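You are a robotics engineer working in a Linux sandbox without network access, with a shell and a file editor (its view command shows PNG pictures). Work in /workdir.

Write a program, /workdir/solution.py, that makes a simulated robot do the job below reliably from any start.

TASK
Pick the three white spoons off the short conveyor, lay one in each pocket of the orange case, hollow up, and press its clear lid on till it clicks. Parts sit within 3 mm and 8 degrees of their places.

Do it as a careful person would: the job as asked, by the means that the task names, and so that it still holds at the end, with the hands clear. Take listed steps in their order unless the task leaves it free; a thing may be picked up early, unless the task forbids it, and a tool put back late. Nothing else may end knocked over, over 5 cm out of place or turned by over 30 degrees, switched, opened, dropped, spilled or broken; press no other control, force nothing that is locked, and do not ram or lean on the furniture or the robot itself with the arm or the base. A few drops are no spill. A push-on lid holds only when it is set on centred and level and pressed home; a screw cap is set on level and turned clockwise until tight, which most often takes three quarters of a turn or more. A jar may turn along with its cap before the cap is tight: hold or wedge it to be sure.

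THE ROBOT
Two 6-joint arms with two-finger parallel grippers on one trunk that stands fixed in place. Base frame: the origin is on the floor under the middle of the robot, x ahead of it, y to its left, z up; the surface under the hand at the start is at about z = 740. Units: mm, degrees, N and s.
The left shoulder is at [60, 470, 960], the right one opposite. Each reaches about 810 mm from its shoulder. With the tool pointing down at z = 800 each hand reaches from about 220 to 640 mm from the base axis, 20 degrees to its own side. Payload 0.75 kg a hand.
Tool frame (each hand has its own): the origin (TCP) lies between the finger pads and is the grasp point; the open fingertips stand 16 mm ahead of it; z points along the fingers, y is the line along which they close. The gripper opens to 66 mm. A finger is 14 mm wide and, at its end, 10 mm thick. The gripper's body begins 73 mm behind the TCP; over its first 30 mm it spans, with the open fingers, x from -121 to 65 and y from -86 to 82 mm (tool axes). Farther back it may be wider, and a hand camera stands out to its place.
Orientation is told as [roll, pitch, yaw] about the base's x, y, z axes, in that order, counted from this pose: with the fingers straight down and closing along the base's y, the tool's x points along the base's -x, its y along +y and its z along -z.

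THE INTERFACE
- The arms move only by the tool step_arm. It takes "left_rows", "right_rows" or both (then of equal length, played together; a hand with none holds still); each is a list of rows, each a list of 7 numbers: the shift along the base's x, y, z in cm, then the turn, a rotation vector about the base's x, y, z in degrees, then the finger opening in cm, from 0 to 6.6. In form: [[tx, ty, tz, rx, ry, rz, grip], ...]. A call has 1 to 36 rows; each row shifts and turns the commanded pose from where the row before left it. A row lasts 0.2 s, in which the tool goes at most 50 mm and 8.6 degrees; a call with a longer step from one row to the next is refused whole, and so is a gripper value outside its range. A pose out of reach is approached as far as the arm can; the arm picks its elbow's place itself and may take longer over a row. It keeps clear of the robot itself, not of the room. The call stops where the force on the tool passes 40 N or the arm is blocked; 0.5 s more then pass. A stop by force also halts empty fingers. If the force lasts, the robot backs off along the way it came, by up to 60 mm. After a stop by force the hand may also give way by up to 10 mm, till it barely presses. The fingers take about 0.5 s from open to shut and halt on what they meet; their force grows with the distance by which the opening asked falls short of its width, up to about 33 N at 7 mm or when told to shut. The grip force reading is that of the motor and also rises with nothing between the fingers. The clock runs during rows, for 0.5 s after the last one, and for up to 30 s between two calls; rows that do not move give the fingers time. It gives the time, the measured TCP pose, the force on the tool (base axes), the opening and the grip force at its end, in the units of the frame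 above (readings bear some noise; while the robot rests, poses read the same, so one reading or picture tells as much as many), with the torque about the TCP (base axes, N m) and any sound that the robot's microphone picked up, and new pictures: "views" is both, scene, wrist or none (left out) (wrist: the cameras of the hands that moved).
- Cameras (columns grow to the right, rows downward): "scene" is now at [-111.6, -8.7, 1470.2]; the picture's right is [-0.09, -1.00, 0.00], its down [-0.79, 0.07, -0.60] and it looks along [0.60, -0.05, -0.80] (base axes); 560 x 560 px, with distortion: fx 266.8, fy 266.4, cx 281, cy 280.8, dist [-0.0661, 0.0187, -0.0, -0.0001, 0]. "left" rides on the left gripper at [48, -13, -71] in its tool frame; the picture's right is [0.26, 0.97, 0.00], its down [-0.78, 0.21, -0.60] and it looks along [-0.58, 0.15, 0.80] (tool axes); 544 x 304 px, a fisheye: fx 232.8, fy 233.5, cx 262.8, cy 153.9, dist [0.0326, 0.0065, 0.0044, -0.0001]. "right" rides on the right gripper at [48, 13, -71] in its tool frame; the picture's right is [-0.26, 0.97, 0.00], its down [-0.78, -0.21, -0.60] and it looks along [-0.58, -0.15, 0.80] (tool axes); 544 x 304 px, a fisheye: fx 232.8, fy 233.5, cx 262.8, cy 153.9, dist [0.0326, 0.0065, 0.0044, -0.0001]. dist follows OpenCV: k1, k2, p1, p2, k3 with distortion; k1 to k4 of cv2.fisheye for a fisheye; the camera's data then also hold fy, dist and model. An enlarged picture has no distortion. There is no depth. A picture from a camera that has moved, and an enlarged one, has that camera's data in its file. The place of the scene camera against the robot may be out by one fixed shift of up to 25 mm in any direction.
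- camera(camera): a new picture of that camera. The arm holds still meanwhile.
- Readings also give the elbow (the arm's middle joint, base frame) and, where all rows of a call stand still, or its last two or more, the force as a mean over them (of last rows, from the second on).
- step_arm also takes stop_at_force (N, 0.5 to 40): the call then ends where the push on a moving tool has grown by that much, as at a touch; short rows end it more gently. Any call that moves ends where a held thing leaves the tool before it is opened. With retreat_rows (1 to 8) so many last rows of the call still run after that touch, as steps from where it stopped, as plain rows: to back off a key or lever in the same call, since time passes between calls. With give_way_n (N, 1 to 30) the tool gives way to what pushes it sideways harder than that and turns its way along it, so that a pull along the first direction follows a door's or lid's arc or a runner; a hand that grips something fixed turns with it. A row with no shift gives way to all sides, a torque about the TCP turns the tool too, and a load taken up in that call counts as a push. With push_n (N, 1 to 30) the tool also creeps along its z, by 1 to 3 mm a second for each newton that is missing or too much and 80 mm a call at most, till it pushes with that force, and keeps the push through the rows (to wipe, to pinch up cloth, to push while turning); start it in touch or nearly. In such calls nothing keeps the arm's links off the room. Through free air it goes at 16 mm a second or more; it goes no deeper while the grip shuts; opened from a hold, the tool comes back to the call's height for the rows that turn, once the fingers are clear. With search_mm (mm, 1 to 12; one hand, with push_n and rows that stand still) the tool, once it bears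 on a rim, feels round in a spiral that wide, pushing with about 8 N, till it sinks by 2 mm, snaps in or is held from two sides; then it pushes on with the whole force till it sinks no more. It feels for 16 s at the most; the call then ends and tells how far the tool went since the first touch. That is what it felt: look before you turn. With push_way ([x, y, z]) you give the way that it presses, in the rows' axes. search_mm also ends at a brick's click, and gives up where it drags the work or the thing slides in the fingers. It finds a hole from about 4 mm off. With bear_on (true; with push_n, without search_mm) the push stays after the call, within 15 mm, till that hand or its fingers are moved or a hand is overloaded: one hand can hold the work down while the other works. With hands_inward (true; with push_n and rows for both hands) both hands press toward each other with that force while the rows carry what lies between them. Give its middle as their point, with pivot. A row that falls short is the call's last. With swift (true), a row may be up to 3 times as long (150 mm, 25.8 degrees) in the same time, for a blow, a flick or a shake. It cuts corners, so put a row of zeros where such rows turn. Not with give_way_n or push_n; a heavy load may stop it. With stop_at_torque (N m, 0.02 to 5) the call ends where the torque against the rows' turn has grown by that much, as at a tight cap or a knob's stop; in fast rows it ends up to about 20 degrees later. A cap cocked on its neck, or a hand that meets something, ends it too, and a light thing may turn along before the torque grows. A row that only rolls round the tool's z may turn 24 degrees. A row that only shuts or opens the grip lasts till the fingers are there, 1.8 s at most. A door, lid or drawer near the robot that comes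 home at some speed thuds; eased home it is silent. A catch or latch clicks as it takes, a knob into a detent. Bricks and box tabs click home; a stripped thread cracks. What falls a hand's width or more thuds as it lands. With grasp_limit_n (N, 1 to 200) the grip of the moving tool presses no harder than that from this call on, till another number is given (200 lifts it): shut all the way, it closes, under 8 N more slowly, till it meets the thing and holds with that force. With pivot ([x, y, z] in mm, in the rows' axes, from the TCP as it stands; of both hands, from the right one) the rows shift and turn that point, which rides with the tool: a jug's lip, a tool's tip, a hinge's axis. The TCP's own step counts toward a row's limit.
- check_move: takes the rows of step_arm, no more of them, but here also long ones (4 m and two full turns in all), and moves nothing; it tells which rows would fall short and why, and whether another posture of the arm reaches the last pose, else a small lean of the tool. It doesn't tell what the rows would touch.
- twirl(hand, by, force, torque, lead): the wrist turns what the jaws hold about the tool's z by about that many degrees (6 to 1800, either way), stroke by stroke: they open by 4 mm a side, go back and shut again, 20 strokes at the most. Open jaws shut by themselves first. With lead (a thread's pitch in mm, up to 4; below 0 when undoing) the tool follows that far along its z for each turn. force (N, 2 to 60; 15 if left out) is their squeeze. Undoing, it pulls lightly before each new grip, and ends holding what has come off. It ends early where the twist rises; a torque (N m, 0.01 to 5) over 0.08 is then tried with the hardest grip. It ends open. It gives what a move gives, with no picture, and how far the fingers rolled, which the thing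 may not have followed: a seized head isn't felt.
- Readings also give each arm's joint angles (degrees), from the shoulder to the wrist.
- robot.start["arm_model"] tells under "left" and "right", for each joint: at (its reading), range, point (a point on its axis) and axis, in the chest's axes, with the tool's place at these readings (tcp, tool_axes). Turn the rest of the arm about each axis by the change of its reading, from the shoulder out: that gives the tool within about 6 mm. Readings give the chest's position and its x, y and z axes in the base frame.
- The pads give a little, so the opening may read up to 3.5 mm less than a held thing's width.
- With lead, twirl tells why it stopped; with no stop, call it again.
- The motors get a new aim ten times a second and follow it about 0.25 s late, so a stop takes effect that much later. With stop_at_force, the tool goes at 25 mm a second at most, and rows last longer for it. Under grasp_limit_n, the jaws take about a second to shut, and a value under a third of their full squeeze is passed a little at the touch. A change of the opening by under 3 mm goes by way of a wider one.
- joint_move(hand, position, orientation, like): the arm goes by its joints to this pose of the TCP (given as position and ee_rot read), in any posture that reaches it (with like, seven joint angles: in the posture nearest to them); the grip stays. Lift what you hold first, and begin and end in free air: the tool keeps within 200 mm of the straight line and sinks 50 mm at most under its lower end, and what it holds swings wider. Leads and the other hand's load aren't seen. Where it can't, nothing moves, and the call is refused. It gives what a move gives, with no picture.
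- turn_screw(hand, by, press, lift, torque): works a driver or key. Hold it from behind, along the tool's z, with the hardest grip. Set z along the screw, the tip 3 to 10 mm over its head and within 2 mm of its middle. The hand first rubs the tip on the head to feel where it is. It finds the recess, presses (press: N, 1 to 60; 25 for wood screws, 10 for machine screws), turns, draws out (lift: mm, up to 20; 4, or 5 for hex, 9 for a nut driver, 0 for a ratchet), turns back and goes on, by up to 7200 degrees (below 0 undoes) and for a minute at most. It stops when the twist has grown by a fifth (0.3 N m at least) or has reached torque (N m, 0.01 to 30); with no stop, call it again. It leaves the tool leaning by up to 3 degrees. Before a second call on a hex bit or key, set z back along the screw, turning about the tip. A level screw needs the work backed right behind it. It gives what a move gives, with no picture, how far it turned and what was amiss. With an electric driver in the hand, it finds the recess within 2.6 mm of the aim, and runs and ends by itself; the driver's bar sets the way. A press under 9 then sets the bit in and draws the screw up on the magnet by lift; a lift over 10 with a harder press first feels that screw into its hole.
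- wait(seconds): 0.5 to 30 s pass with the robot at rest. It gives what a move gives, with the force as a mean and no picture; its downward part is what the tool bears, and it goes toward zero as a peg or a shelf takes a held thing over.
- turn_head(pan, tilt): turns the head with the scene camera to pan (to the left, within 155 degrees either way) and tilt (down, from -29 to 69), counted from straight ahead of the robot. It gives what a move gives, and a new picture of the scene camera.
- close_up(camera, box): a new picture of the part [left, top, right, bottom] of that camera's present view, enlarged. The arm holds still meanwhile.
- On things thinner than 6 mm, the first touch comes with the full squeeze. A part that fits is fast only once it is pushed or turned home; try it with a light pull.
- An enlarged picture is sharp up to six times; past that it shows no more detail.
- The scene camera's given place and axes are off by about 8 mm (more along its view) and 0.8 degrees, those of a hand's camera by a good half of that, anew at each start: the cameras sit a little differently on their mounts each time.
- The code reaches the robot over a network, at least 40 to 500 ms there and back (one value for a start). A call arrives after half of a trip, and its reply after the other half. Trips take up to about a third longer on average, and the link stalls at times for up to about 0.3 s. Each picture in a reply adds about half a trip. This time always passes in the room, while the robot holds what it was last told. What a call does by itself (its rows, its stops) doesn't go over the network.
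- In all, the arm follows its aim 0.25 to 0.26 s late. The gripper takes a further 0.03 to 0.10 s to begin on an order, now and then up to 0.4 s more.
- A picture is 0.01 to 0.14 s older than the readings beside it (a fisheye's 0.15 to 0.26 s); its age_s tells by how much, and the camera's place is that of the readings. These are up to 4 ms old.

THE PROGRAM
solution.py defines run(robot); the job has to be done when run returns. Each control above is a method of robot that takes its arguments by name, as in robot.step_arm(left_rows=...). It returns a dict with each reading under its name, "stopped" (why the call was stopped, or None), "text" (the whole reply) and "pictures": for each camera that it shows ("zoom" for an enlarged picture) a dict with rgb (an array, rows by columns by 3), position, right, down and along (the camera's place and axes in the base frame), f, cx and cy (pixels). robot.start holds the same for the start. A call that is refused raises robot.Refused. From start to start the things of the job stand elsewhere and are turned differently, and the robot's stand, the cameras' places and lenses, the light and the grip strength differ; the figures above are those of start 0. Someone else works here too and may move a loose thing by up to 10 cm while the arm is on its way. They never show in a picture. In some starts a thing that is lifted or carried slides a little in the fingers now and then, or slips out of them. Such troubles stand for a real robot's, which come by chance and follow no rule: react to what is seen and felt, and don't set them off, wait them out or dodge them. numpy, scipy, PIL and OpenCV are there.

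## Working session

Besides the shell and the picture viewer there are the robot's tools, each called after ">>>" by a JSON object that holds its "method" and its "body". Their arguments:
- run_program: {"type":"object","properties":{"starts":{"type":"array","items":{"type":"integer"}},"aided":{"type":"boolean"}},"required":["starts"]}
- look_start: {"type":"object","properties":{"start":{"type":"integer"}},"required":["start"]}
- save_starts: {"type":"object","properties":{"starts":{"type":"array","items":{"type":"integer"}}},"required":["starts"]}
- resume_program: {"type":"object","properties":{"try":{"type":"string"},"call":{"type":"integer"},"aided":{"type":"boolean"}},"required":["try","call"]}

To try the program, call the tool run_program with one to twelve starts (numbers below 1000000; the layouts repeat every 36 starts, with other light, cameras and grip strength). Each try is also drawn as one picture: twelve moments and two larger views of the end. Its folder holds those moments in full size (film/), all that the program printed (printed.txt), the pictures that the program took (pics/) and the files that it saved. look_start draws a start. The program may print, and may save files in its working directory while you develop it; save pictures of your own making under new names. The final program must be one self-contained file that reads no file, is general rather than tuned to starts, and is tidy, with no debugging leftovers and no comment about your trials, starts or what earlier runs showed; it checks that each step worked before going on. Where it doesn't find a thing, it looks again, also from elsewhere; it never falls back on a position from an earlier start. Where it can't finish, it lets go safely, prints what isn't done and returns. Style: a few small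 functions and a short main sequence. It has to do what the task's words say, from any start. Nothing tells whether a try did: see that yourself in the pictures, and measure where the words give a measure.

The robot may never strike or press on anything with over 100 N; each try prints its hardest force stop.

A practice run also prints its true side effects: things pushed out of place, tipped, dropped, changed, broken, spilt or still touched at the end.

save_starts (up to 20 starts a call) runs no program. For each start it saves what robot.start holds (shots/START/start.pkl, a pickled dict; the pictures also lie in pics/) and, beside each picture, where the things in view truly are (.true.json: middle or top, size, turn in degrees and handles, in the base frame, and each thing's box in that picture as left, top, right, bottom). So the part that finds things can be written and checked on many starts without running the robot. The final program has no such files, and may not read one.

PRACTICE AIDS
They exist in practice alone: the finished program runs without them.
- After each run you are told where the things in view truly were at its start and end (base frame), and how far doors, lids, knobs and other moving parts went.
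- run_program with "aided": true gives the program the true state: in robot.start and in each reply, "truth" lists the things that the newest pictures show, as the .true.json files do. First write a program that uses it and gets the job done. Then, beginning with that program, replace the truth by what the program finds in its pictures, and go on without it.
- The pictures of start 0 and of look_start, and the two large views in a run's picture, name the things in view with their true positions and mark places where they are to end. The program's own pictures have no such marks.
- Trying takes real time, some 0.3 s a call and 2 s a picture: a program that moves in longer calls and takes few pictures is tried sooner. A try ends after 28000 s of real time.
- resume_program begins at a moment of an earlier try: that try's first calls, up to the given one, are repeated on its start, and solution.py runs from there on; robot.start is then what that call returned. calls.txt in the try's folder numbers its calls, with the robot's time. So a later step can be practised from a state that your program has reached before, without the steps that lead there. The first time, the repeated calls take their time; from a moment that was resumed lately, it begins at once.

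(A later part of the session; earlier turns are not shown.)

```bash
cd /workdir && ls dev runs && cat dev/build.sh && cat dev/geo.py dev/see.py
```

```text
dev:
X.pkl
arm.py
ba1.py
build.sh
cal.py
calib_data.py
calib_model.py
casefit.py
common.py
core.py
core_old.py
dbg.py
dyn.py
e1.py
e10.py
e11.py
e12.py
e13.py
e14.py
e2.py
e3.py
e4.py
e5.py
e6.py
e7.py
e8.py
e9.py
env.py
fingfit.py
fingfit2.py
fingfit3.py
geo.py
job.py
lg.py
lidfit.py
mont.py
reach.py
rp.py
see.py
sh.py
shapefit.py
spoonfit.py
spy.py
t1.py
t10.py
t2.py
t3.py
t4.py
t5.py
t6.py
t7.py
t8.py
t9.py
tops.pkl
vis.py
world.py

runs:
002_start1
004_start0
005_start1
006_start1
007_start1
007_start15
007_start19
008_start1
009_start3
009_start30
009_start33
010_start1
011_start1
012_start1
013_start1
014_start1
015_start1
016_start1
017_start1
018_start1
019_start1
019_start9
020_start108
020_start115
020_start116
020_start119
020_start120
020_start122
020_start125
020_start136
020_start138
020_start139
020_start141
020_start143
021_start37
cd /workdir; if [ "$1" = final ]; then cat dev/{geo,see,arm,world,job}.py > solution.py; else cat dev/{geo,see,arm,world,job,dbg}.py > solution.py; fi; python3 -c "import runpy;runpy.run_path('solution.py')"; wc -l solution.py
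"""Lay the three white spoons from the conveyor in the orange case and press its lid on.

Lengths are in mm, angles in degrees, poses are 4 x 4 matrices in the base frame. A thing's own frame has its
origin under its middle and x along its length (toward the tip, for a spoon).
"""
from collections import namedtuple
from itertools import islice, product

import cv2
import numpy as np
from numpy.linalg import inv, norm
from scipy.ndimage import map_coordinates
from scipy.optimize import least_squares
from scipy.signal import fftconvolve
from scipy.spatial.transform import Rotation

TABLE, BELT, PLATFORM, TRAVEL = 740, 810, 840, 872
POCKET_FLOOR, INSERT_TOP, LID_SEAT, RAIL_GAP = 13, 21, 15, 10
SHOULDER = np.array([60, 470, 960])
JOINT_LOW = np.array([-165, -90, 30, -150, 15, -165])
JOINT_HIGH = np.array([165, 67, 165, 150, 118, 165])
BACKLASH = np.array([.2, .62, .14, 0, .04, .14])


class Setback(Exception):
    """A step did not work out."""


# ---------------------------------------------------------------- poses

def frame(place=(0, 0, 0), turn=(0, 0, 0)):
    pose = np.eye(4)
    pose[:3, :3] = cv2.Rodrigues(np.radians(np.array(turn, float)))[0]
    pose[:3, 3] = place
    return pose


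def turned(x=0, y=0, z=0):
    return frame(turn=(x, y, z))


def raised(pose, height):
    return frame((0, 0, height)) @ pose


def apply(pose, points):
    return np.asarray(points) @ pose[..., :3, :3].swapaxes(-1, -2) + pose[..., None, :3, 3]


def nudge(pose, step):
    """The pose shifted by step[:3] and turned about its own origin by step[3:], in the base's axes."""
    moved = turned(*step[3:]) @ pose
    moved[:3, 3] = pose[:3, 3] + step[:3]
    return moved


def gap(start, end):
    """The nudge that takes one pose to another."""
    turn = Rotation.from_matrix(end[:3, :3] @ start[:3, :3].T).as_rotvec(degrees=True)
    return np.r_[end[:3, 3] - start[:3, 3], turn]


def yaw_of(pose):
    return np.degrees(np.arctan2(pose[1, 0], pose[0, 0]))


def lying(pose, height):
    return frame((*pose[:2, 3], height), (0, 0, yaw_of(pose)))


def forward(joints, side):
    pan, lift, bend, roll, pitch, spin = joints
    return (frame(SHOULDER * (1, side, 1), (0, 0, -side * pan)) @ turned(y=lift)
            @ frame((60, 0, 300), (0, bend - 90, 0)) @ frame((300, 0, 0), (-side * roll, 0, 0))
            @ turned(y=pitch) @ turned(x=-side * spin) @ frame((199.5, 0, 0), (0, 90, 0)))


def inverse(tool, side):
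    """Joint angles for one tool pose or for a stack of them."""
    x, y, z = np.moveaxis(tool[..., :3, 3] - 199.5 * tool[..., :3, 2] - SHOULDER * (1, side, 1), -1, 0)
    upper, slant, span = np.hypot(60, 300), np.arctan2(60, 300), np.sqrt(x * x + y * y + z * z)
    pan = np.arctan2(y, x)
    lift = np.arccos(z / span) - np.arccos(np.clip((60 ** 2 + span ** 2) / (2 * upper * span), -1, 1))
    bend = np.arccos(np.clip((span ** 2 - upper ** 2 - 300 ** 2) / (600 * upper), -1, 1))
    sin, cos = np.sin(lift + bend), np.cos(lift + bend)
    forearm = [(sin * np.cos(pan), sin * np.sin(pan), cos), (-np.sin(pan), np.cos(pan), 0 * pan),
               (-cos * np.cos(pan), -cos * np.sin(pan), sin)]
    a, b, c = (np.einsum("i...,...ij->j...", np.array(axis), tool[..., :3, :3]) for axis in forearm)
    return np.degrees(np.stack([-side * pan, lift - slant, bend + slant, -side * np.arctan2(b[2], -c[2]),
                                np.arccos(np.clip(a[2], -1, 1)), -side * np.arctan2(a[1], -a[0])], -1))


# ---------------------------------------------------------------- what the things look like

def warmth(rgb):
    return (rgb[..., 0] - rgb[..., 2]) / (rgb[..., 0] + 40)


def silhouette(rgb):
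    """1 on what is dark before the wall, holes in it included."""
    _, labels = cv2.connectedComponents(np.uint8(rgb.max(2) > 110))
    wall = np.uint8(labels == 1 + np.bincount(labels.ravel(), minlength=2)[1:].argmax())
    return np.clip(2.2 - rgb.max(2) * cv2.dilate(wall, np.ones((7, 7))) / 70, 0, 1)


def box(half_length, half_width, low, high, y=0):
    return np.array(list(product((-half_length, half_length), (y - half_width, y + half_width), (low, high))))


def rounded_box(half_length, half_width, low, high, radius):
    core = box(half_length - radius, half_width - radius, low + radius, high - radius)
    ways = np.array([way for way in product((-1, 0, 1), repeat=3) if any(way)])
    return (core[:, None] + radius * ways / norm(ways, axis=1)[:, None]).reshape(-1, 3)


def insert_face(notch, edge):
    """Top outline of one of the case's two blocks, each with three half pockets."""
    notch, mouth = [(-x, y) for x, y in notch] + notch[::-1], notch[0][1]
    corners = [(-92, edge), (-92, mouth), *((x + k, y) for k in (-60, 0, 60) for x, y in notch), (92, mouth), (92, edge)]
    return np.c_[corners, np.full(len(corners), INSERT_TOP)]


def spoon_solids():
    t = np.radians(np.arange(0, 360, 15))
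    rim = np.c_[6.3 + 27.7 * np.cos(t), 17 * np.sin(t) * (1 - .1 * np.cos(t)), 8 + 0 * t]
    stub = np.array([(-14, 10.2, 8), (-34, 6.1, 8), (-34, 3.8, 0), (-14, 6.6, 1)])
    return [np.r_[rim, rim * (1, .97, .9)], np.r_[stub, stub * (1, -1, 1)]]


def fingers(width, length=47):
    tip = np.array([(7.9, 0, 17.3), (-2.1, 0, 17.3), (7.9, 1.7, 17.3), (-2.1, 1.7, 17.3)])
    root = np.array([(17.1, 4.6, -30), (-19.2, 4.6, -30), (17.1, 22.9, -30), (-19.2, 16.8, -30)])
    finger = np.r_[tip, tip + (root - tip) * length / 47.3] + (0, width / 2, 0)
    return Shape([finger, finger * (1, -1, 1)], silhouette)


# Convex solids give the silhouette, tint is high on the thing, faces are outlined by shadow inside it.
Shape = namedtuple("Shape", "solids tint faces", defaults=[()])
SPOON = Shape(spoon_solids(), lambda rgb: np.sqrt(rgb.min(2) / 255))
HANDLE = Shape([rounded_box(22, 8, 12, 34, 2.8)], lambda rgb: np.clip(2 * warmth(rgb), 0, 1))
LID = Shape([box(95.5, 45.5, 0, 14)], None)
CASE = Shape([box(96.3, 46.3, 2.5, 13), box(92, 12.4, 13, 21, 29.6), box(92, 13.75, 13, 21, -28.25)],
             lambda rgb: np.clip((warmth(rgb) - .04) / .235, 0, 1),
             [insert_face([(16.2, 17.2), (13.05, 26), (8.6, 32), (3.9, 35.5)], 42),
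              insert_face([(13.9, -14.5), (9.55, -25), (7.25, -35.4)], -42)])
POCKETS = np.array([frame((x, 0, POCKET_FLOOR), (0, 0, 90)) for x in (-60, 0, 60)])
SEATS = np.array([frame((0, 0, LID_SEAT), (0, 0, yaw)) for yaw in (0, 180)])


# ---------------------------------------------------------------- finding them in pictures

class Picture(namedtuple("Picture", "rgb clear pose focal centre")):
    """A pinhole picture; clear is 1 where nothing stands in the way."""

    def pixels(self, points):
        seen = apply(inv(self.pose), points)
        return self.centre + self.focal * seen[:, :2] / np.maximum(seen[:, 2:], 1)

    def point(self, pixel, height):
        way = np.insert(pixel - self.centre, 2, self.focal, -1) @ self.pose[:3, :3].T
        return self.pose[:3, 3] + way * (height - self.pose[2, 3]) / way[..., 2:]

    def outline(self, solid, pose):
        return solid[cv2.convexHull(self.pixels(apply(pose, solid)).astype(np.float32), returnPoints=False)[:, 0]]

    def mask(self, shape, pose):
        mask = np.zeros(self.clear.shape, np.float32)
        for solid in shape.solids:
            corners = np.clip(self.pixels(apply(pose, self.outline(solid, pose))), -2e4, 2e4)
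            cv2.fillConvexPoly(mask, np.round(corners * 16).astype(np.int32), 1, shift=4)
        return mask

    def without(self, shape, pose, margin=4):
        hidden = cv2.dilate(self.mask(shape, pose), np.ones((2 * margin + 1,) * 2))
        return self._replace(clear=self.clear * (1 - hidden))

    def overhead(self, middle, reach, cell):
        """The view turned straight down, at `cell` mm a pixel in the level of `middle`."""
        size = 2 * (np.ones(2) * reach / cell).astype(int) + 1
        top = Picture(None, None, frame(self.pose[:3, 3], (180, 0, 0)), (self.pose[2, 3] - middle[2]) / cell, 0)
        top = top._replace(centre=size // 2 - top.pixels([middle])[0])
        source, target = (np.c_[p.focal * np.eye(3, 2), (*p.centre, 1)] @ p.pose[:3, :3].T for p in (self, top))
        layers = cv2.GaussianBlur(np.dstack([self.rgb, self.clear]), (0, 0), max(.4 * self.focal / top.focal, .3))
        layers = cv2.warpPerspective(layers, target @ inv(source), tuple(size))
        return top._replace(rgb=layers[..., :3], clear=np.float32(layers[..., 3] > .99))


def camera_pose(data):
    axes = np.array([data["right"], data["down"], data["along"]]).T
    return frame(data["position"], Rotation.from_matrix(axes).as_rotvec(degrees=True))


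def white_balance(rgb):
    """Channel gains that make the room, which is mostly grey and white, neutral."""
    lit = rgb[(rgb.min(2) > 60) & (rgb.max(2) < 245)].astype(np.float32)
    return 1 / np.median(lit / lit.mean(1, keepdims=True), axis=0)


def close_up(robot, camera, middle, half, gains):
    size = np.array(robot.start["pictures"][camera]["rgb"].shape[1::-1])
    half = min(half, size.min() / 2 - 1)
    middle = np.clip(middle, half, size - half)
    data = robot.close_up(camera=camera, box=[int(v) for v in (*middle - half, *middle + half)])["pictures"]["zoom"]
    rgb = np.float32(data["rgb"] * gains)
    return Picture(rgb, np.ones_like(rgb[..., 0]), camera_pose(data), data["f"], np.array([data["cx"], data["cy"]]))


def sample(image, pixels, order=1, outside=np.nan):
    return map_coordinates(image, [pixels[..., 1], pixels[..., 0]], order=order, cval=outside)


def edge_points(picture, polygon, pose):
    """Points along a closed polygon and their outward normals in the picture."""
    corners = picture.pixels(apply(pose, polygon))
    sides = np.roll(corners, -1, 0) - corners
    lengths = norm(sides, axis=1)
    side = np.searchsorted(np.cumsum(lengths), along := np.arange(.01, lengths.sum(), max(5, lengths.sum() / 400)))
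    rest = ((np.cumsum(lengths)[side] - along) / lengths[side])[:, None]
    normals = sides[side, ::-1] * (1, -1) / lengths[side, None]
    winding = np.sign(np.sum(corners[:, 0] * sides[:, 1] - corners[:, 1] * sides[:, 0]))
    return polygon[side] * rest + np.roll(polygon, -1, 0)[side] * (1 - rest), normals * winding


def nearest_fall(image, pixels, normals, reach):
    """How far along each normal the image falls most steeply, and how steeply."""
    steps = np.arange(-reach - 1, reach + 1.01, .5)
    values = sample(image, pixels[:, None] + steps[None, :, None] * normals[:, None])
    falls = np.nan_to_num(values[:, :-2] - values[:, 2:])
    best = 1 + np.argmax(falls[:, 1:-1] * (1 - .3 * (steps[2:-2] / reach) ** 2), 1)
    before, peak, after = (falls[np.arange(len(best)), best + k] for k in (-1, 0, 1))
    return steps[best + 1] + np.clip((after - before) / np.maximum(2 * peak - before - after, 1e-6), -1, 1) / 4, peak


def visible_edges(picture, shape, pose, images, reach):
    """The shape's edge points in plain view, their normals, the pixels that match them and the match's strength."""
    mask, found = picture.mask(shape, pose), []
    polygons = [(picture.outline(solid, pose), 0) for solid in shape.solids] + [(face, 1) for face in shape.faces]
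    for polygon, inner in polygons:
        points, normals = edge_points(picture, polygon, pose)
        pixels = picture.pixels(apply(pose, points))
        keep = (sample(mask, pixels + 2 * normals, 0, -1) == inner) & (sample(picture.clear, pixels, 0, 0) > 0)
        points, normals, pixels = points[keep], normals[keep], pixels[keep]
        shifts, falls = nearest_fall(images[inner], pixels, normals, reach)
        found.append((points, normals, pixels + shifts[:, None] * normals, np.clip((falls - .006) / .02, 0, 1)))
    return map(np.concatenate, zip(*found))


def fit(picture, shape, guess, doubt, reaches=(12, 8, 5, 3, 3)):
    """The pose near `guess` that puts the shape's edges on the picture's, and the share of them that agree."""
    images = [cv2.GaussianBlur(image, (0, 0), 1) for image in (shape.tint(picture.rgb), picture.rgb[..., 2] / 255)]
    pose, prior = guess, np.diag(4 / np.square(doubt))
    for reach in reaches:
        points, normals, targets, strength = visible_edges(picture, shape, pose, images, reach)
        if len(points) < 15:
            return guess, 0

        def misses(trial):
            return ((targets - picture.pixels(apply(trial, points))) * normals).sum(1)

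        for narrowing in (2, 3, 4, 5):
            miss = misses(pose)
            slopes = np.array([miss - misses(nudge(pose, step)) for step in np.eye(6) / 100]) * 100
            weighted = slopes * strength / (1 + (miss * narrowing / reach) ** 2) ** 2
            pose = nudge(pose, np.linalg.solve(weighted @ slopes.T + prior, weighted @ miss + prior @ gap(pose, guess)))
    return pose, np.mean(strength * (abs(miss) < 1.3))


def matches(picture, shape, middle, reach, yaws):
    """Level poses round `middle` where the shape stands out from what is around it, the best first."""
    radius = norm(np.concatenate(shape.solids), axis=1).max() + 14
    cell = radius / 32
    top = picture.overhead(middle, np.add(reach, radius), cell)
    patch = picture.overhead(middle, radius, cell)
    tint = shape.tint(top.rgb)
    layers, scores = np.float32([top.clear, top.clear * tint, top.clear * tint ** 2]), []
    for yaw in yaws:
        inside = patch.mask(shape, frame(middle, (0, 0, yaw)))
        around = cv2.dilate(inside, np.ones((7, 7))) - inside
        kernels = np.array([part[::-1, ::-1] / part.sum() for part in (inside, around)])
        share, *sums = fftconvolve(layers[:, None], kernels[None], "valid", axes=(2, 3))
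        mean, square = sums / np.maximum(share, .01)
        contrast = mean[0] - mean[1]
        noise = np.maximum(square - mean ** 2, 0).sum(0) * 2 + .01
        scores.append(contrast / np.sqrt(contrast ** 2 + noise) * np.clip(share.min(0) / .6, 0, 1))
    best, which = np.max(scores, 0), np.argmax(scores, 0)
    while best.max() > .35:
        row, column = np.unravel_index(best.argmax(), best.shape)
        yield frame(top.point(np.add((column, row), len(inside) // 2), middle[2]), (0, 0, yaws[which[row, column]]))
        cv2.circle(best, (int(column), int(row)), 14, 0, -1)


def locate(picture, shape, middle, reach, doubt, yaws, flips=(0,)):
    """The pose of the one such thing within reach of `middle`, or None."""
    guesses = islice(matches(picture, shape, middle, reach, yaws), 2)
    fits = [fit(picture, shape, guess @ turned(z=flip), doubt) for guess in guesses for flip in flips]
    pose, score = max(fits, key=lambda result: result[1], default=(None, 0))
    return pose if score > .45 else None
```

```bash
cd /workdir && cat dev/arm.py dev/world.py
```

```text
# ---------------------------------------------------------------- the arms

def hovering(tool, height=TRAVEL):
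    lifted = tool.copy()
    lifted[..., 2, 3] = np.maximum(tool[..., 2, 3], height)
    return lifted


def overlook(tool, height=TRAVEL):
    """The tool drawn back along its fingers to the height, where its camera sees what they point at."""
    backed = tool.copy()
    backed[..., :3, 3] += tool[..., :3, 2] * np.maximum(height - tool[..., 2:3, 3], 0) / tool[..., 2:3, 2]
    return backed


class Arm:
    """One arm. Poses are where the tool truly is: the readings corrected by the joints' offsets."""

    def __init__(self, robot, name):
        self.robot, self.name, self.side = robot, name, 1 if name == "left" else -1
        self.offsets, self.slack, self.opening = np.zeros(6), np.zeros(6), 66
        self.read(robot.start)
        self.given_mount = self.mount = inv(self.reading) @ camera_pose(robot.start["pictures"][name])
        self.gains = np.ones(3)
        self.home = frame((330, 500 * self.side, 1000), (0, 180, 0))

    def read(self, reply):
        self.reply, self.width = reply, reply[self.name + "_gripper_width"]
        self.joints = np.delete(reply[self.name + "_joint angles"], 2)
        turn = Rotation.from_euler("xyz", reply[self.name + "_ee_rot"], degrees=True).as_rotvec(degrees=True)
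        self.reading = frame(reply[self.name + "_position"], turn) @ turned(y=180)

    def correction(self, joints, offsets):
        return forward(joints + offsets, self.side) @ inv(forward(joints, self.side))

    @property
    def pose(self):
        return self.correction(self.joints, self.offsets) @ self.reading

    def play(self, steps, **options):
        rows = [[*map(float, step / np.array([10, 10, 10, 1, 1, 1])), self.opening / 10] for step in steps]
        for first in range(0, len(rows), 36):
            self.read(self.robot.step_arm(**{self.name + "_rows": rows[first:first + 36]}, **options))
            if self.reply["stopped"]:
                self.slack = np.zeros(6)
                raise Setback(self.reply["stopped"])

    def follow(self, poses):
        """Go through the poses, the first being the present one, and take up the joints' backlash on the way."""
        path = inverse(np.array(poses), self.side) - self.offsets
        aim, steps = forward(path[0] + self.slack, self.side), []
        for before, joints in zip(path, path[1:]):
            self.slack = np.where(abs(joints - before) > .03, np.sign(joints - before) * BACKLASH, self.slack)
            step = gap(aim, aim := forward(joints + self.slack, self.side))
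            parts = int(max(norm(step[:3]) / 32, norm(step[3:]) / 7.5)) + 1
            steps += [step / parts] * parts
        self.play(steps + [np.zeros(6)])

    def move(self, goal, stride=12):
        """A straight move."""
        start = self.pose
        way = gap(start, goal)
        count = int(max(norm(way[:3]) / stride, norm(way[3:]) / 4)) + 1
        self.follow([nudge(start, way * part) for part in np.linspace(0, 1, count + 1)])

    def settle(self, goal, within=(.8, .8, 1, .7, .7, .6), tries=8):
        """Move to the goal and correct until the readings agree with it."""
        for _ in range(tries):
            way = gap(self.pose, goal)
            if (abs(way) < within).all():
                return
            self.move(nudge(self.pose, way * np.where(abs(way) < 3, .85, 1)))

    def travel(self, goal, height=TRAVEL):
        """Rise clear of everything on the table, then swing over to the goal by the joints."""
        if self.pose[2, 3] < height - 12:
            self.move(hovering(self.pose, height))
        start, end = inverse(self.pose, self.side), inverse(goal, self.side)
        count = int(abs(end - start).max() / 6) + 2
        poses = np.array([forward(joints, self.side) for joints in np.linspace(start, end, count)])
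        poses[:, 2, 3] = np.linspace(poses[0, 2, 3], poses[-1, 2, 3], count)
        self.follow(poses)

    def park(self):
        self.opening = 66
        if norm(gap(self.pose, self.home)) > 40:
            self.travel(self.home)

    def grip(self, opening, **options):
        self.opening = opening
        self.play(np.zeros((2, 6)), **options)

    def look(self):
        picture = close_up(self.robot, self.name, np.array([263, 152]), 150, self.gains)
        self.reading = picture.pose @ inv(self.given_mount)
        return picture._replace(pose=self.pose @ self.mount).without(fingers(self.width, 72), self.pose, 5)

    def measure_camera(self):
        """Find the hand camera's colour cast and its place on the hand, from the fingers held before the wall."""
        self.opening = 66
        for yaw in (-30, -10, -45):
            self.travel(frame((380, 330 * self.side, 1050), (0, 0, yaw * self.side)) @ turned(y=132))
            picture = self.look()
            gains = white_balance(picture.rgb)
            picture = picture._replace(rgb=picture.rgb * gains, clear=np.ones_like(picture.clear), pose=self.mount)
            fits = [fit(picture, fingers(self.width), frame(self.mount[:3, 2] * shift), (6, 6, 6, .6, .6, .6),
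                        (24, 16, 10, 6, 3, 3)) for shift in (-12, 0, 12)]
            seen, score = max(fits, key=lambda result: result[1])
            if score > .62:
                self.mount, self.gains = inv(seen) @ self.mount, self.gains * gains
                return
        raise Setback(f"the {self.name} camera does not show its fingers")


# ---------------------------------------------------------------- the workplace

LEVEL, LOOSE, ROUGH = (8, 8, 1, .5, .5, 15), (8, 8, 4, 1.5, 1.5, 15), (20, 20, 20, 1, 1, 15)
HAND = np.array([(x, y * s, z) for s in (-1, 1) for x, y, z in (
    (68, 25, -60), (65, 50, -75), (30, 86, -73), (-30, 86, -73), (-75, 50, -78), (-121, 45, -88), (-121, 45, -150))])
HALF_TURN, FULL_TURN = range(0, 180, 10), range(0, 360, 10)


def is_white(picture, spoon):
    bowl = picture.mask(Shape(SPOON.solids[:1], None), spoon) * picture.clear > 0
    return bowl.any() and np.median(warmth(picture.rgb[bowl])) < .15


class Workplace:
    """Where the conveyor, the case, the lid and the loose white spoons were last seen, and what is done."""

    def __init__(self, robot):
        self.robot, self.arms = robot, [Arm(robot, "left"), Arm(robot, "right")]
        self.head = robot.turn_head(pan=0, tilt=50)["pictures"]["scene"]
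        self.gains, self.head_fix = white_balance(self.head["rgb"]), np.eye(4)
        self.belt = self.conveyor = self.bare_belt = self.case = self.lid = None
        self.spoons, self.filled, self.closed, self.calibrated = [], set(), False, False

    def overview(self):
        """The table from above, joined from two close-ups taken with the arms out of the way."""
        for arm in self.arms:
            arm.park()
        head = Picture(None, None, camera_pose(self.head), self.head["f"], np.array([self.head["cx"], self.head["cy"]]))
        halves = []
        for y in (-250, 250):
            corners = head.pixels(apply(frame((430, y, TABLE)), box(215, 280, 0, 60)))
            picture = close_up(self.robot, "scene", corners.mean(0), np.ptp(corners, axis=0).max() / 2, self.gains)
            halves.append(picture._replace(pose=self.head_fix @ picture.pose).overhead((480, 0, 780), (310, 600), 1))
        right, left = halves
        top = right._replace(rgb=np.where(left.clear[..., None] > 0, left.rgb, right.rgb),
                             clear=np.maximum(left.clear, right.clear))
        self.find_belt(top)
        return top

    def find_belt(self, top):
        blue = np.uint8((warmth(top.rgb[..., ::-1]) > .17) & (top.clear > 0))
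        _, labels = cv2.connectedComponents(cv2.morphologyEx(blue, cv2.MORPH_OPEN, np.ones((7, 7))))
        pixels = np.argwhere(labels == 1 + np.bincount(labels.ravel(), minlength=2)[1:].argmax())[:, ::-1]
        if len(pixels) < 15000:
            raise Setback("the conveyor is not to be seen")
        self.bare_belt = top.point(pixels, BELT)
        low, high = np.percentile(self.bare_belt, (1, 99), axis=0)
        self.belt = frame(((low + high) / 2)) @ frame((0, 0, TABLE - BELT))
        self.conveyor = Shape([box(67, (high[1] - low[1]) / 2 + 55, 0, BELT - TABLE + 8, 25)], None)

    def overhang(self, pose):
        """How far the case or the lid reaches under the conveyor's near rail."""
        return apply(pose, CASE.solids[0])[:, 0].max() - apply(self.belt, self.conveyor.solids[0])[:, 0].min()

    def relief(self, with_lid=True):
        """A function that gives the height of the furniture and the things under any points."""
        def cells(points):
            return np.clip((points[..., :2] + (0, 800)) / 2, 0, (499, 799)).astype(np.int32)

        table, feet, wall = box(235, 600, -1, 0, -150), box(100, 300, 0, 3), box(200, 900, 0, 2000) + (385, 0, 0)
        solids = [apply(self.belt, solid) for solid in (table, feet, self.conveyor.solids[0], wall)]
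        solids.append(box(192, 800, 0, PLATFORM))
        things = [(CASE, self.case), (LID, self.lid if with_lid else None), *((SPOON, pose) for pose in self.spoons)]
        solids += [apply(pose, solid) for shape, pose in things if pose is not None for solid in shape.solids]
        heights = np.zeros((800, 500), np.float32)
        for solid in sorted(solids, key=lambda solid: solid[:, 2].max()):
            cv2.fillConvexPoly(heights, cv2.convexHull(cells(solid)), float(solid[:, 2].max()))
        heights[tuple(cells(self.bare_belt).T[::-1])] = BELT
        return lambda points: heights[tuple(np.moveaxis(cells(points), -1, 0)[::-1])]

    def find_case(self, picture, doubt=LEVEL):
        beside = picture.without(self.conveyor, self.belt, 0)
        return locate(beside, CASE, (380, 0, TABLE), (170, 470), doubt, HALF_TURN, (0, 180))

    def find_lid(self, picture):
        beside = picture.without(self.conveyor, self.belt)
        lid = locate(beside, HANDLE, (380, 0, TABLE), (170, 500), LEVEL, HALF_TURN)
        if lid is not None and self.case is not None and (abs((inv(self.case) @ lid)[:2, 3]) < (110, 70)).all():
            return locate(beside, HANDLE, lying(lid, TABLE + LID_SEAT)[:3, 3], 30, LEVEL, HALF_TURN)
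        return lid

    def find_spoons(self, picture):
        """Add the white spoons that lie on the belt, the table, the case or the lid, but not in a filled pocket."""
        ground = self.relief()
        for guess in islice(matches(picture, SPOON, (self.belt[0, 3] - 60, 0, 780), (230, 520), FULL_TURN), 30):
            known = self.spoons + [self.case @ POCKETS[k] for k in self.filled]
            pixel = picture.pixels(apply(guess, [(0, 0, 8)]))[0]
            places = [picture.point(pixel, height + 8) - (0, 0, 8) for height in (BELT, TABLE + POCKET_FLOOR, TABLE)]
            places = [frame(place, (0, 0, yaw_of(guess))) for place in places if place[2] - 2 < ground(place) < PLATFORM]
            if len(known) < 3 and places and is_white(picture, places[0]):
                starts = places[0], places[0] @ frame((10, 0, 0), (0, 0, 180))
                pose, score = max((fit(picture, SPOON, start, LEVEL, (6, 4, 3, 2)) for start in starts), key=lambda r: r[1])
                if score > .6 and all(norm(gap(pose, other)[:3]) > 20 for other in known):
                    self.spoons.append(pose)

    def survey(self):
        top = self.overview()
        self.spoons, self.case = [], self.find_case(top)
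        self.lid = self.find_lid(top)
        if self.case is not None:
            self.filled = {k for k in self.filled if is_white(top, self.case @ POCKETS[k])}
            self.find_spoons(top)

    def search(self):
        """Look over the table with the hand cameras for what the head camera has missed."""
        for arm in self.arms:
            for y in (330, 110):
                arm.travel(viewpoints(arm, (self.belt[0, 3] - 40, y * arm.side, 780), self.relief(), 1)[0])
                picture = arm.look()
                self.case = self.find_case(picture, LOOSE) if self.case is None else self.case
                self.lid = self.find_lid(picture) if self.lid is None else self.lid
                if self.case is not None:
                    self.find_spoons(picture)
            arm.park()


def strain(arm, tools, ground, height=TRAVEL):
    """How awkward each tool pose and the way to it are: infinite if out of reach or too near something."""
    joints = inverse(np.stack([tools, hovering(tools, height), overlook(tools, height)]), arm.side) - arm.offsets
    room = np.minimum(joints - JOINT_LOW, JOINT_HIGH - joints).min((0, -1))
    cost = np.full(room.shape, np.inf)
    body = apply(tools[room > 0], HAND)
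    clearance = (body[..., 2] - ground(body)).min(-1)
    cost[room > 0] = np.where(clearance > 7, 2 * np.exp(-room[room > 0] / 4) + 3 * np.exp(-abs(clearance) / 10), np.inf)
    return cost


def viewpoints(arm, target, ground, count):
    """Tool poses, near the target and well apart, from which the hand camera looks at it."""
    angles = product(range(0, 360, 20), range(180, 105, -10), range(0, 360, 20))
    bearings = np.array([frame(target, (0, 0, a)) @ turned(y=b) @ turned(z=c) for a, b, c in angles])
    for distance in range(220, 800, 40):
        tools = bearings @ frame((0, .15 * distance, -distance)) @ inv(arm.mount)
        tools = tools[(tools[:, 2, 3] > TRAVEL) & (tools[:, 2, 2] < -.75)]
        tools = tools[strain(arm, tools, ground) < .5]
        if len(tools) > 3 * count:
            wrists, chosen = inverse(tools, arm.side)[:, 3:], [np.argmin(tools[:, 2, 2])]
            while len(chosen) < count:
                chosen.append(norm(wrists[:, None] - wrists[chosen], axis=2).min(1).argmax())
            return tools[sorted(chosen, key=lambda k: wrists[k, 2])]
    raise Setback(f"the {arm.name} camera cannot be brought to bear")


def case_views(place, arm, case):
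    """Joint readings, the case as seen from each by the uncorrected arm, and how far off it was."""
    views = []
    for tool in viewpoints(arm, case[:3, 3], place.relief(), 5):
        arm.travel(tool)
        picture = arm.look()
        seen = locate(picture, CASE, case[:3, 3], 80, (20, 20, 15, 4, 4, 8), yaw_of(case) + np.arange(-10, 11, 5))
        if seen is not None:
            views.append((arm, arm.joints, seen, norm(gap(seen, picture.pose)[:3])))
    arm.park()
    if len(views) < 3:
        raise Setback(f"the {arm.name} camera does not show the case")
    return views


def calibrate(place):
    """Find both arms' joint offsets and the head camera's true place from views of the case."""
    for arm in place.arms:
        if arm.mount is arm.given_mount:
            arm.measure_camera()
            arm.park()
    before = place.find_case(place.overview(), ROUGH)
    if before is None:
        raise Setback("the case is not to be seen")
    views = [view for arm in place.arms for view in case_views(place, arm, before)]

    def misses(unknown):
        case, offsets = frame((*unknown[:2], TABLE), (0, 0, unknown[2])), dict(zip(place.arms, unknown[3:].reshape(2, 6)))
        gaps = [gap(case, arm.correction(joints, offsets[arm]) @ seen) / (1, 1, 1, .4, .4, .4) * 210 / distance
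                for arm, joints, seen, distance in views]
        return np.r_[np.ravel(gaps), unknown[3:] / np.tile((2, .4, .4, 3, 3, 3), 2)]

    solved = least_squares(misses, np.r_[before[:2, 3], yaw_of(before), np.zeros(12)], loss="soft_l1")
    after = place.find_case(place.overview(), ROUGH)
    if after is None or norm(gap(before, after)) > 12 or np.percentile(abs(solved.fun), 92) > 3:
        raise Setback("the views of the case do not agree")
    for arm, offsets in zip(place.arms, solved.x[3:].reshape(2, 6)):
        arm.offsets = offsets
    place.head_fix, place.calibrated = frame((*solved.x[:2], TABLE), (0, 0, solved.x[2])) @ inv(after), True
```

```bash
cd /workdir && cat dev/job.py dev/dbg.py
```

```text
# ---------------------------------------------------------------- choosing what to move, with which hand, to where

def pinches(point, depth, leans, rolls=(0,)):
    """Tool poses that pinch a thing across at a point with the fingertips `depth` below it, and a cost for each."""
    poses, costs = [], []
    for lean, flip, roll in product(leans, (0, 180), rolls):
        ahead = (depth - 5 * abs(np.sin(np.radians(lean)))) / np.cos(np.radians(lean)) - 17.3
        poses.append(frame(point, (roll, 0, 0)) @ turned(z=flip) @ turned(y=180 + lean) @ frame((-3, 0, ahead)))
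        costs.append(((lean - 5) / 35) ** 2 + (roll / 3) ** 2)
    return np.array(poses), np.array(costs)


Part = namedtuple("Part", "name shape grasps grasp_costs opening width squeeze footprint carry_height play")
A_SPOON = Part("spoon", SPOON, *pinches((3.5, 0, 7.6), 5.6, range(-30, 41, 10), (0, -4, 4, -8, 8)),
               48, 33, 9, (42, 32), TRAVEL, (4, 1, 3, 3, 6, 3))
THE_LID = Part("lid", HANDLE, *pinches((0, 0, 27), 9, range(-30, 31, 10)),
               32, 16, 200, (108, 58), 900, (4, .5, 3, .3, 3, .3))


def free_spots(place, part, ground):
    """Places between the arms where the part would lie on bare belt or table."""
    xs, ys = (np.linspace(-half, half, half // 6 + 1) for half in part.footprint)
    choices = product(place.belt[0, 3] + np.arange(-200, 30, 12), range(-200, 201, 15), range(0, 360, 15))
    spots = np.array([frame((x, y, 0), (0, 0, yaw)) for x, y, yaw in choices])
    heights = ground(apply(spots, list(product(xs, ys, [0]))))
    spots[:, 2, 3] = heights[:, 0]
    spots = spots[(heights == TABLE).all(1) | (heights == BELT).all(1)]
    return np.random.default_rng(0).permutation(spots)[:500]


def plan(place, part, sources, goals):
    """The easiest arm, source, grasp and goal. In place of a goal's number comes a free spot if no grasp suits both."""
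    ground = place.relief(with_lid=part is not THE_LID)

    def costs(poses):
        tools = np.array(poses)[:, None] @ part.grasps
        return np.array([strain(arm, tools, ground, part.carry_height) for arm in place.arms]) + part.grasp_costs / 2

    def carrying(ends):
        changes = np.array(sources)[:, None] - ends
        return (norm(changes[..., 0], axis=-1) / 10 + norm(changes[..., 3], axis=-1) / 1500)[..., None]

    at_source, at_goal = costs(sources)[:, :, None], costs(goals)[:, None]
    total, spots = at_source + at_goal + carrying(goals), []
    if total.min() > 2.5 and len(spots := free_spots(place, part, ground)):
        at_spot = costs(spots)
        onward = (at_spot[:, :, None] + at_goal).min((0, 2, 3))
        total = np.concatenate([total, at_source + (at_spot + onward[:, None] + 1.5)[:, None] + carrying(spots)], 2)
    if not np.isfinite(total.min()):
        raise Setback(f"no hand reaches the {part.name} and its place")
    arm, source, goal, grasp = np.unravel_index(total.argmin(), total.shape)
    return place.arms[arm], sources[source], part.grasps[grasp], goal if goal < len(goals) else spots[goal - len(goals)]


# ---------------------------------------------------------------- handling

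def spot(picture, shape, expected, reach):
    """The thing's pose, if it lies within reach of where it is expected."""
    turn = 20 if reach < 50 else 40
    seen = locate(picture, shape, expected[:3, 3], reach, LOOSE, yaw_of(expected) + np.arange(-turn, turn + 1, 10))
    if seen is None:
        raise Setback("a thing is no longer where it was")
    return seen


def confirm(picture, shape, expected, doubt=LOOSE):
    """The thing's exact pose, if it lies where it is expected."""
    seen, score = fit(picture, shape, expected, doubt, (18, 12, 8, 5, 3, 3))
    if score < .35:
        raise Setback("a thing does not look as expected")
    return seen


def line_up(arm, part, grasp, case, reach=0):
    """How the part sits in the fingers and where the case is, from one picture."""
    picture = arm.look()
    held = confirm(picture._replace(pose=arm.mount), part.shape, inv(grasp), part.play)
    picture = picture.without(part.shape, arm.pose @ held, 8)
    return inv(held), spot(picture, CASE, case, reach) if reach else confirm(picture, CASE, case)


def pick_up(place, arm, part, pose, grasp):
    arm.opening = part.opening
    arm.travel(overlook(pose @ grasp))
    pose = spot(arm.look(), part.shape, pose, 30)
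    arm.move(raised(lying(pose, pose[2, 3]) @ grasp, 20))
    pose = confirm(arm.look(), part.shape, pose)
    arm.settle(lying(pose, pose[2, 3]) @ grasp, tries=5)
    arm.grip(0, grasp_limit_n=part.squeeze)
    arm.taken_from = arm.pose
    if abs(arm.width - part.width) > 4:
        let_go(arm, part)
        raise Setback(f"the fingers missed the {part.name}")
    if part is THE_LID and place.overhang(pose) > -15:
        arm.taken_from = frame((-20 - place.overhang(pose), 0, 0)) @ arm.pose
        arm.move(raised(arm.pose, 4))
        arm.move(raised(arm.taken_from, 4), stride=6)


def let_go(arm, part):
    arm.grip(part.opening - 4)
    arm.move(raised(arm.pose, 35))


def set_down(arm, part, tool):
    arm.travel(hovering(tool, part.carry_height), part.carry_height)
    arm.move(raised(tool, 12))
    arm.settle(raised(tool, 1), tries=3)
    let_go(arm, part)


def lay_in(place, arm, grasp, pocket):
    """Lay the held spoon in a pocket and check that it has gone down into it."""
    arm.travel(overlook(place.case @ pocket @ grasp))
    grasp, case = line_up(arm, A_SPOON, grasp, place.case, 120)
    arm.move(raised(case @ pocket @ grasp, 25))
    grasp, case = line_up(arm, A_SPOON, grasp, case)
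    goal = case @ pocket @ frame((.4, 0, 0)) @ grasp
    arm.settle(raised(goal, 10))
    arm.settle(raised(goal, 1), tries=3)
    let_go(arm, A_SPOON)
    picture = arm.look()
    goal = confirm(picture, CASE, case) @ pocket
    if (abs(gap(np.eye(4), inv(goal) @ confirm(picture, SPOON, goal))) > (2.3, 2.3, 3, 7, 7, 5)).any():
        raise Setback("the spoon has not gone down into its pocket")


def hook_on(arm, case, tool, corner):
    """Lower one corner of the lid past the case's corner, draw the lid against it, and level it."""
    def at(offset, height, tilt):
        return case @ frame((*offset * corner, height), np.array([-3.2 * corner[1], 1.6 * corner[0], 0]) * tilt) @ tool

    arm.settle(at(3.5, 14, 1))
    arm.settle(at(3.5, 6.5, 1), within=1.2, tries=3)
    for goal in (at(-4, 6, 1), at(-5, 6, 1), at(-6.5, -2, 0)):
        arm.move(goal, stride=2)


def press(arm):
    """Press down until the lid clicks; tell whether it did."""
    for force in (22, 30):
        arm.play(np.zeros((12, 6)), push_n=force, push_way=[0, 0, -1])
        if arm.reply.get("heard"):
            return True
    return False


def press_on(place, arm, grasp, seat):
    arm.travel(overlook(place.case @ seat @ grasp, THE_LID.carry_height), THE_LID.carry_height)
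    grasp, case = line_up(arm, THE_LID, grasp, place.case, 120)
    for corner in np.array([(1, 1), (-1, -1), (-1, 1), (1, -1)]) * np.sign(case[0, 1]):
        arm.move(raised(case @ seat @ grasp, 62))
        grasp, case = line_up(arm, THE_LID, grasp, case, 30)
        hook_on(arm, case, seat @ grasp, corner)
        if press(arm):
            return let_go(arm, THE_LID)
        arm.move(raised(arm.pose, 25))
    raise Setback("the lid does not click")


def draw_case_out(place):
    """Slide the case from under the conveyor's rail with closed fingers, so that the lid can be set on it."""
    between_pockets = frame((30 * np.sign(place.case[0, 0]), 0, POCKET_FLOOR + 1), (0, 0, 90))
    arm, _, grasp, _ = plan(place, A_SPOON, [place.case @ between_pockets], [place.case @ between_pockets])
    arm.opening = 0
    arm.travel(overlook(place.case @ between_pockets @ grasp))
    case = spot(arm.look(), CASE, place.case, 30)
    arm.move(raised(case @ between_pockets @ grasp, 15))
    arm.settle(case @ between_pockets @ grasp, within=1.2, tries=4)
    pull = case[:3, 1] * -np.sign(case[0, 1])
    arm.move(frame(pull * (10 + (place.overhang(place.case) + RAIL_GAP + 6) / 1.25)) @ arm.pose, stride=3)
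    arm.move(frame(pull * -4 + (0, 0, 15)) @ arm.pose)


def bring(place, part, sources, goals, deliver):
    """Take one part to one of its places in the case and return that goal's number, or take it part of the way."""
    arm, source, grasp, goal = plan(place, part, sources, place.case @ goals)
    pick_up(place, arm, part, source, grasp)
    try:
        if np.ndim(goal):
            return set_down(arm, part, goal @ grasp)
        deliver(place, arm, grasp, goals[goal])
        return goal
    finally:
        if arm.opening == 0 and arm.width > part.width / 2:
            set_down(arm, part, arm.taken_from)


# ---------------------------------------------------------------- the job

def advance(place):
    """Look at the table and take the next step; tell whether the job is done."""
    if not place.calibrated:
        calibrate(place)
    place.survey()
    empty = [k for k in range(3) if k not in place.filled]
    if place.case is None or (not place.spoons if empty else place.lid is None):
        place.search()
    if place.case is None or (not place.spoons if empty else place.lid is None):
        raise Setback("the case, the lid or a white spoon is not to be seen")
    if place.closed and norm(gap(place.case, place.lid)[:2]) < 8:
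        return True
    place.closed = False
    if place.overhang(place.case) > -RAIL_GAP:
        draw_case_out(place)
    elif empty:
        goal = bring(place, A_SPOON, place.spoons, POCKETS[empty], lay_in)
        place.filled |= set() if goal is None else {empty[goal]}
    else:
        place.closed = bring(place, THE_LID, [place.lid], SEATS, press_on) is not None
    return False


def run(robot):
    place = Workplace(robot)
    for _ in range(30):
        try:
            if advance(place):
                print("Done: the three white spoons are in the case and its lid has clicked on.")
                return
        except (Setback, robot.Refused) as setback:
            print("Starting the step again:", setback)
    print(f"Not done: {len(place.filled)} of 3 spoons are in their pockets, and the lid is not pressed on.")

import pickle,time as _time,functools
LOG=[]; np.set_printoptions(suppress=True,precision=1,linewidth=200); TRUTH={}; SHOTS=[]
class Spy:
    def __init__(s,r): s._r=r; s.start=r.start; s.Refused=r.Refused; LOG.append(('start',{},r.start))
    def __getattr__(s,k):
        f=getattr(s._r,k)
        def g(**kw):
            r=f(**kw); LOG.append((k,kw,r))
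            if r.get('stopped') or r.get('heard'): print('  #',len(LOG)-1,r.get('time_s'),(r.get('stopped') or '')[:90],r.get('heard') or '')
            return r
        return g
def _tp(name,near=None):
    ts=[t for t in LOG[-1][2].get('truth',[]) if t['name']==name]
    if not ts: return None
    t=min(ts,key=lambda t:norm(np.subtract(t['centre'],near))) if near is not None else ts[0]
    return t
def _f(T): return f"({T[0,3]:.1f} {T[1,3]:.1f} {T[2,3]:.1f} y{yaw_of(T):.1f} r{np.degrees(np.arcsin(T[2,1])):.1f} p{np.degrees(np.arcsin(T[2,0])):.1f})"
def _t(t): return '' if t is None else f"true {t['centre']} y{t['yaw']} t{t['tilt']}"
def _name(sh): return 'long spoon' if sh is SPOON else 'case lid' if sh is HANDLE else 'spoon case'
def _wrap(name,after=None,before=None):
    f=globals()[name]
    def g(*a,**k):
        if before: before(*a,**k)
        r=f(*a,**k)
        if after: after(r,*a,**k)
        return r
    globals()[name]=g
_last=[None]
_wrap('fit',lambda r,*a,**k:_last.__setitem__(0,r))
def _seen(r,p,sh,ex,*a):
    if KEEP: SHOTS.append((len(LOG)-1,p,sh,r))
    if p.pose[2,3]<500: print(f'    {len(LOG)-1} held {_name(sh)}',gap(ex,r),f'{_last[0][1]:.2f}',_t(_tp(_name(sh),LOG[-1][2]['pictures']['zoom']['position'])))
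    else: print(f'    {len(LOG)-1} {_name(sh)}',_f(r),'d',gap(ex,r)[[0,1,2,5]],f'{_last[0][1]:.2f}',_t(_tp(_name(sh),r[:3,3])))
KEEP=False
_wrap('spot',_seen); _wrap('confirm',_seen)
_wrap('plan',lambda r,place,part,*a:print(f"plan {len(LOG)-1} t={LOG[-1][2].get('time_s')} {part.name} {r[0].name} from {_f(r[1])} lean {np.degrees(np.arcsin(r[2][2,0])):.0f} roll {np.degrees(np.arcsin(r[2][2,1])):.0f} to {_f(r[3]) if np.ndim(r[3]) else r[3]}"))
_wrap('calibrate',lambda r,place:print('calibrated',len(LOG)-1,[a.offsets for a in place.arms],[gap(a.given_mount,a.mount) for a in place.arms]))
_wrap('pick_up',lambda r,place,arm,*a:print('    gripped',len(LOG)-1,arm.width,arm.reply[arm.name+'_gripper_force']))
def _rel():
    c,l=_tp('spoon case'),_tp('case lid')
    if c and l: return _t(c)+' lid '+str(np.subtract(l['centre'],c['centre']))+f" {(l['yaw']-c['yaw']+90)%180-90} t{l['tilt']}"
_wrap('hook_on',lambda r,arm,case,tool,corner:print('    hooked',len(LOG)-1,corner,gap(case@tool,arm.pose),arm.reply[arm.name+'_ft_force'],_rel()))
_wrap('press',lambda r,arm:print('    pressed',len(LOG)-1,r,arm.reply[arm.name+'_ft_force'],_rel()))
_run=run
def run(robot):
    robot=Spy(robot)
    try: _run(robot)
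    finally:
        if not KEEP: pickle.dump(LOG,open('log.pkl','wb'))
```

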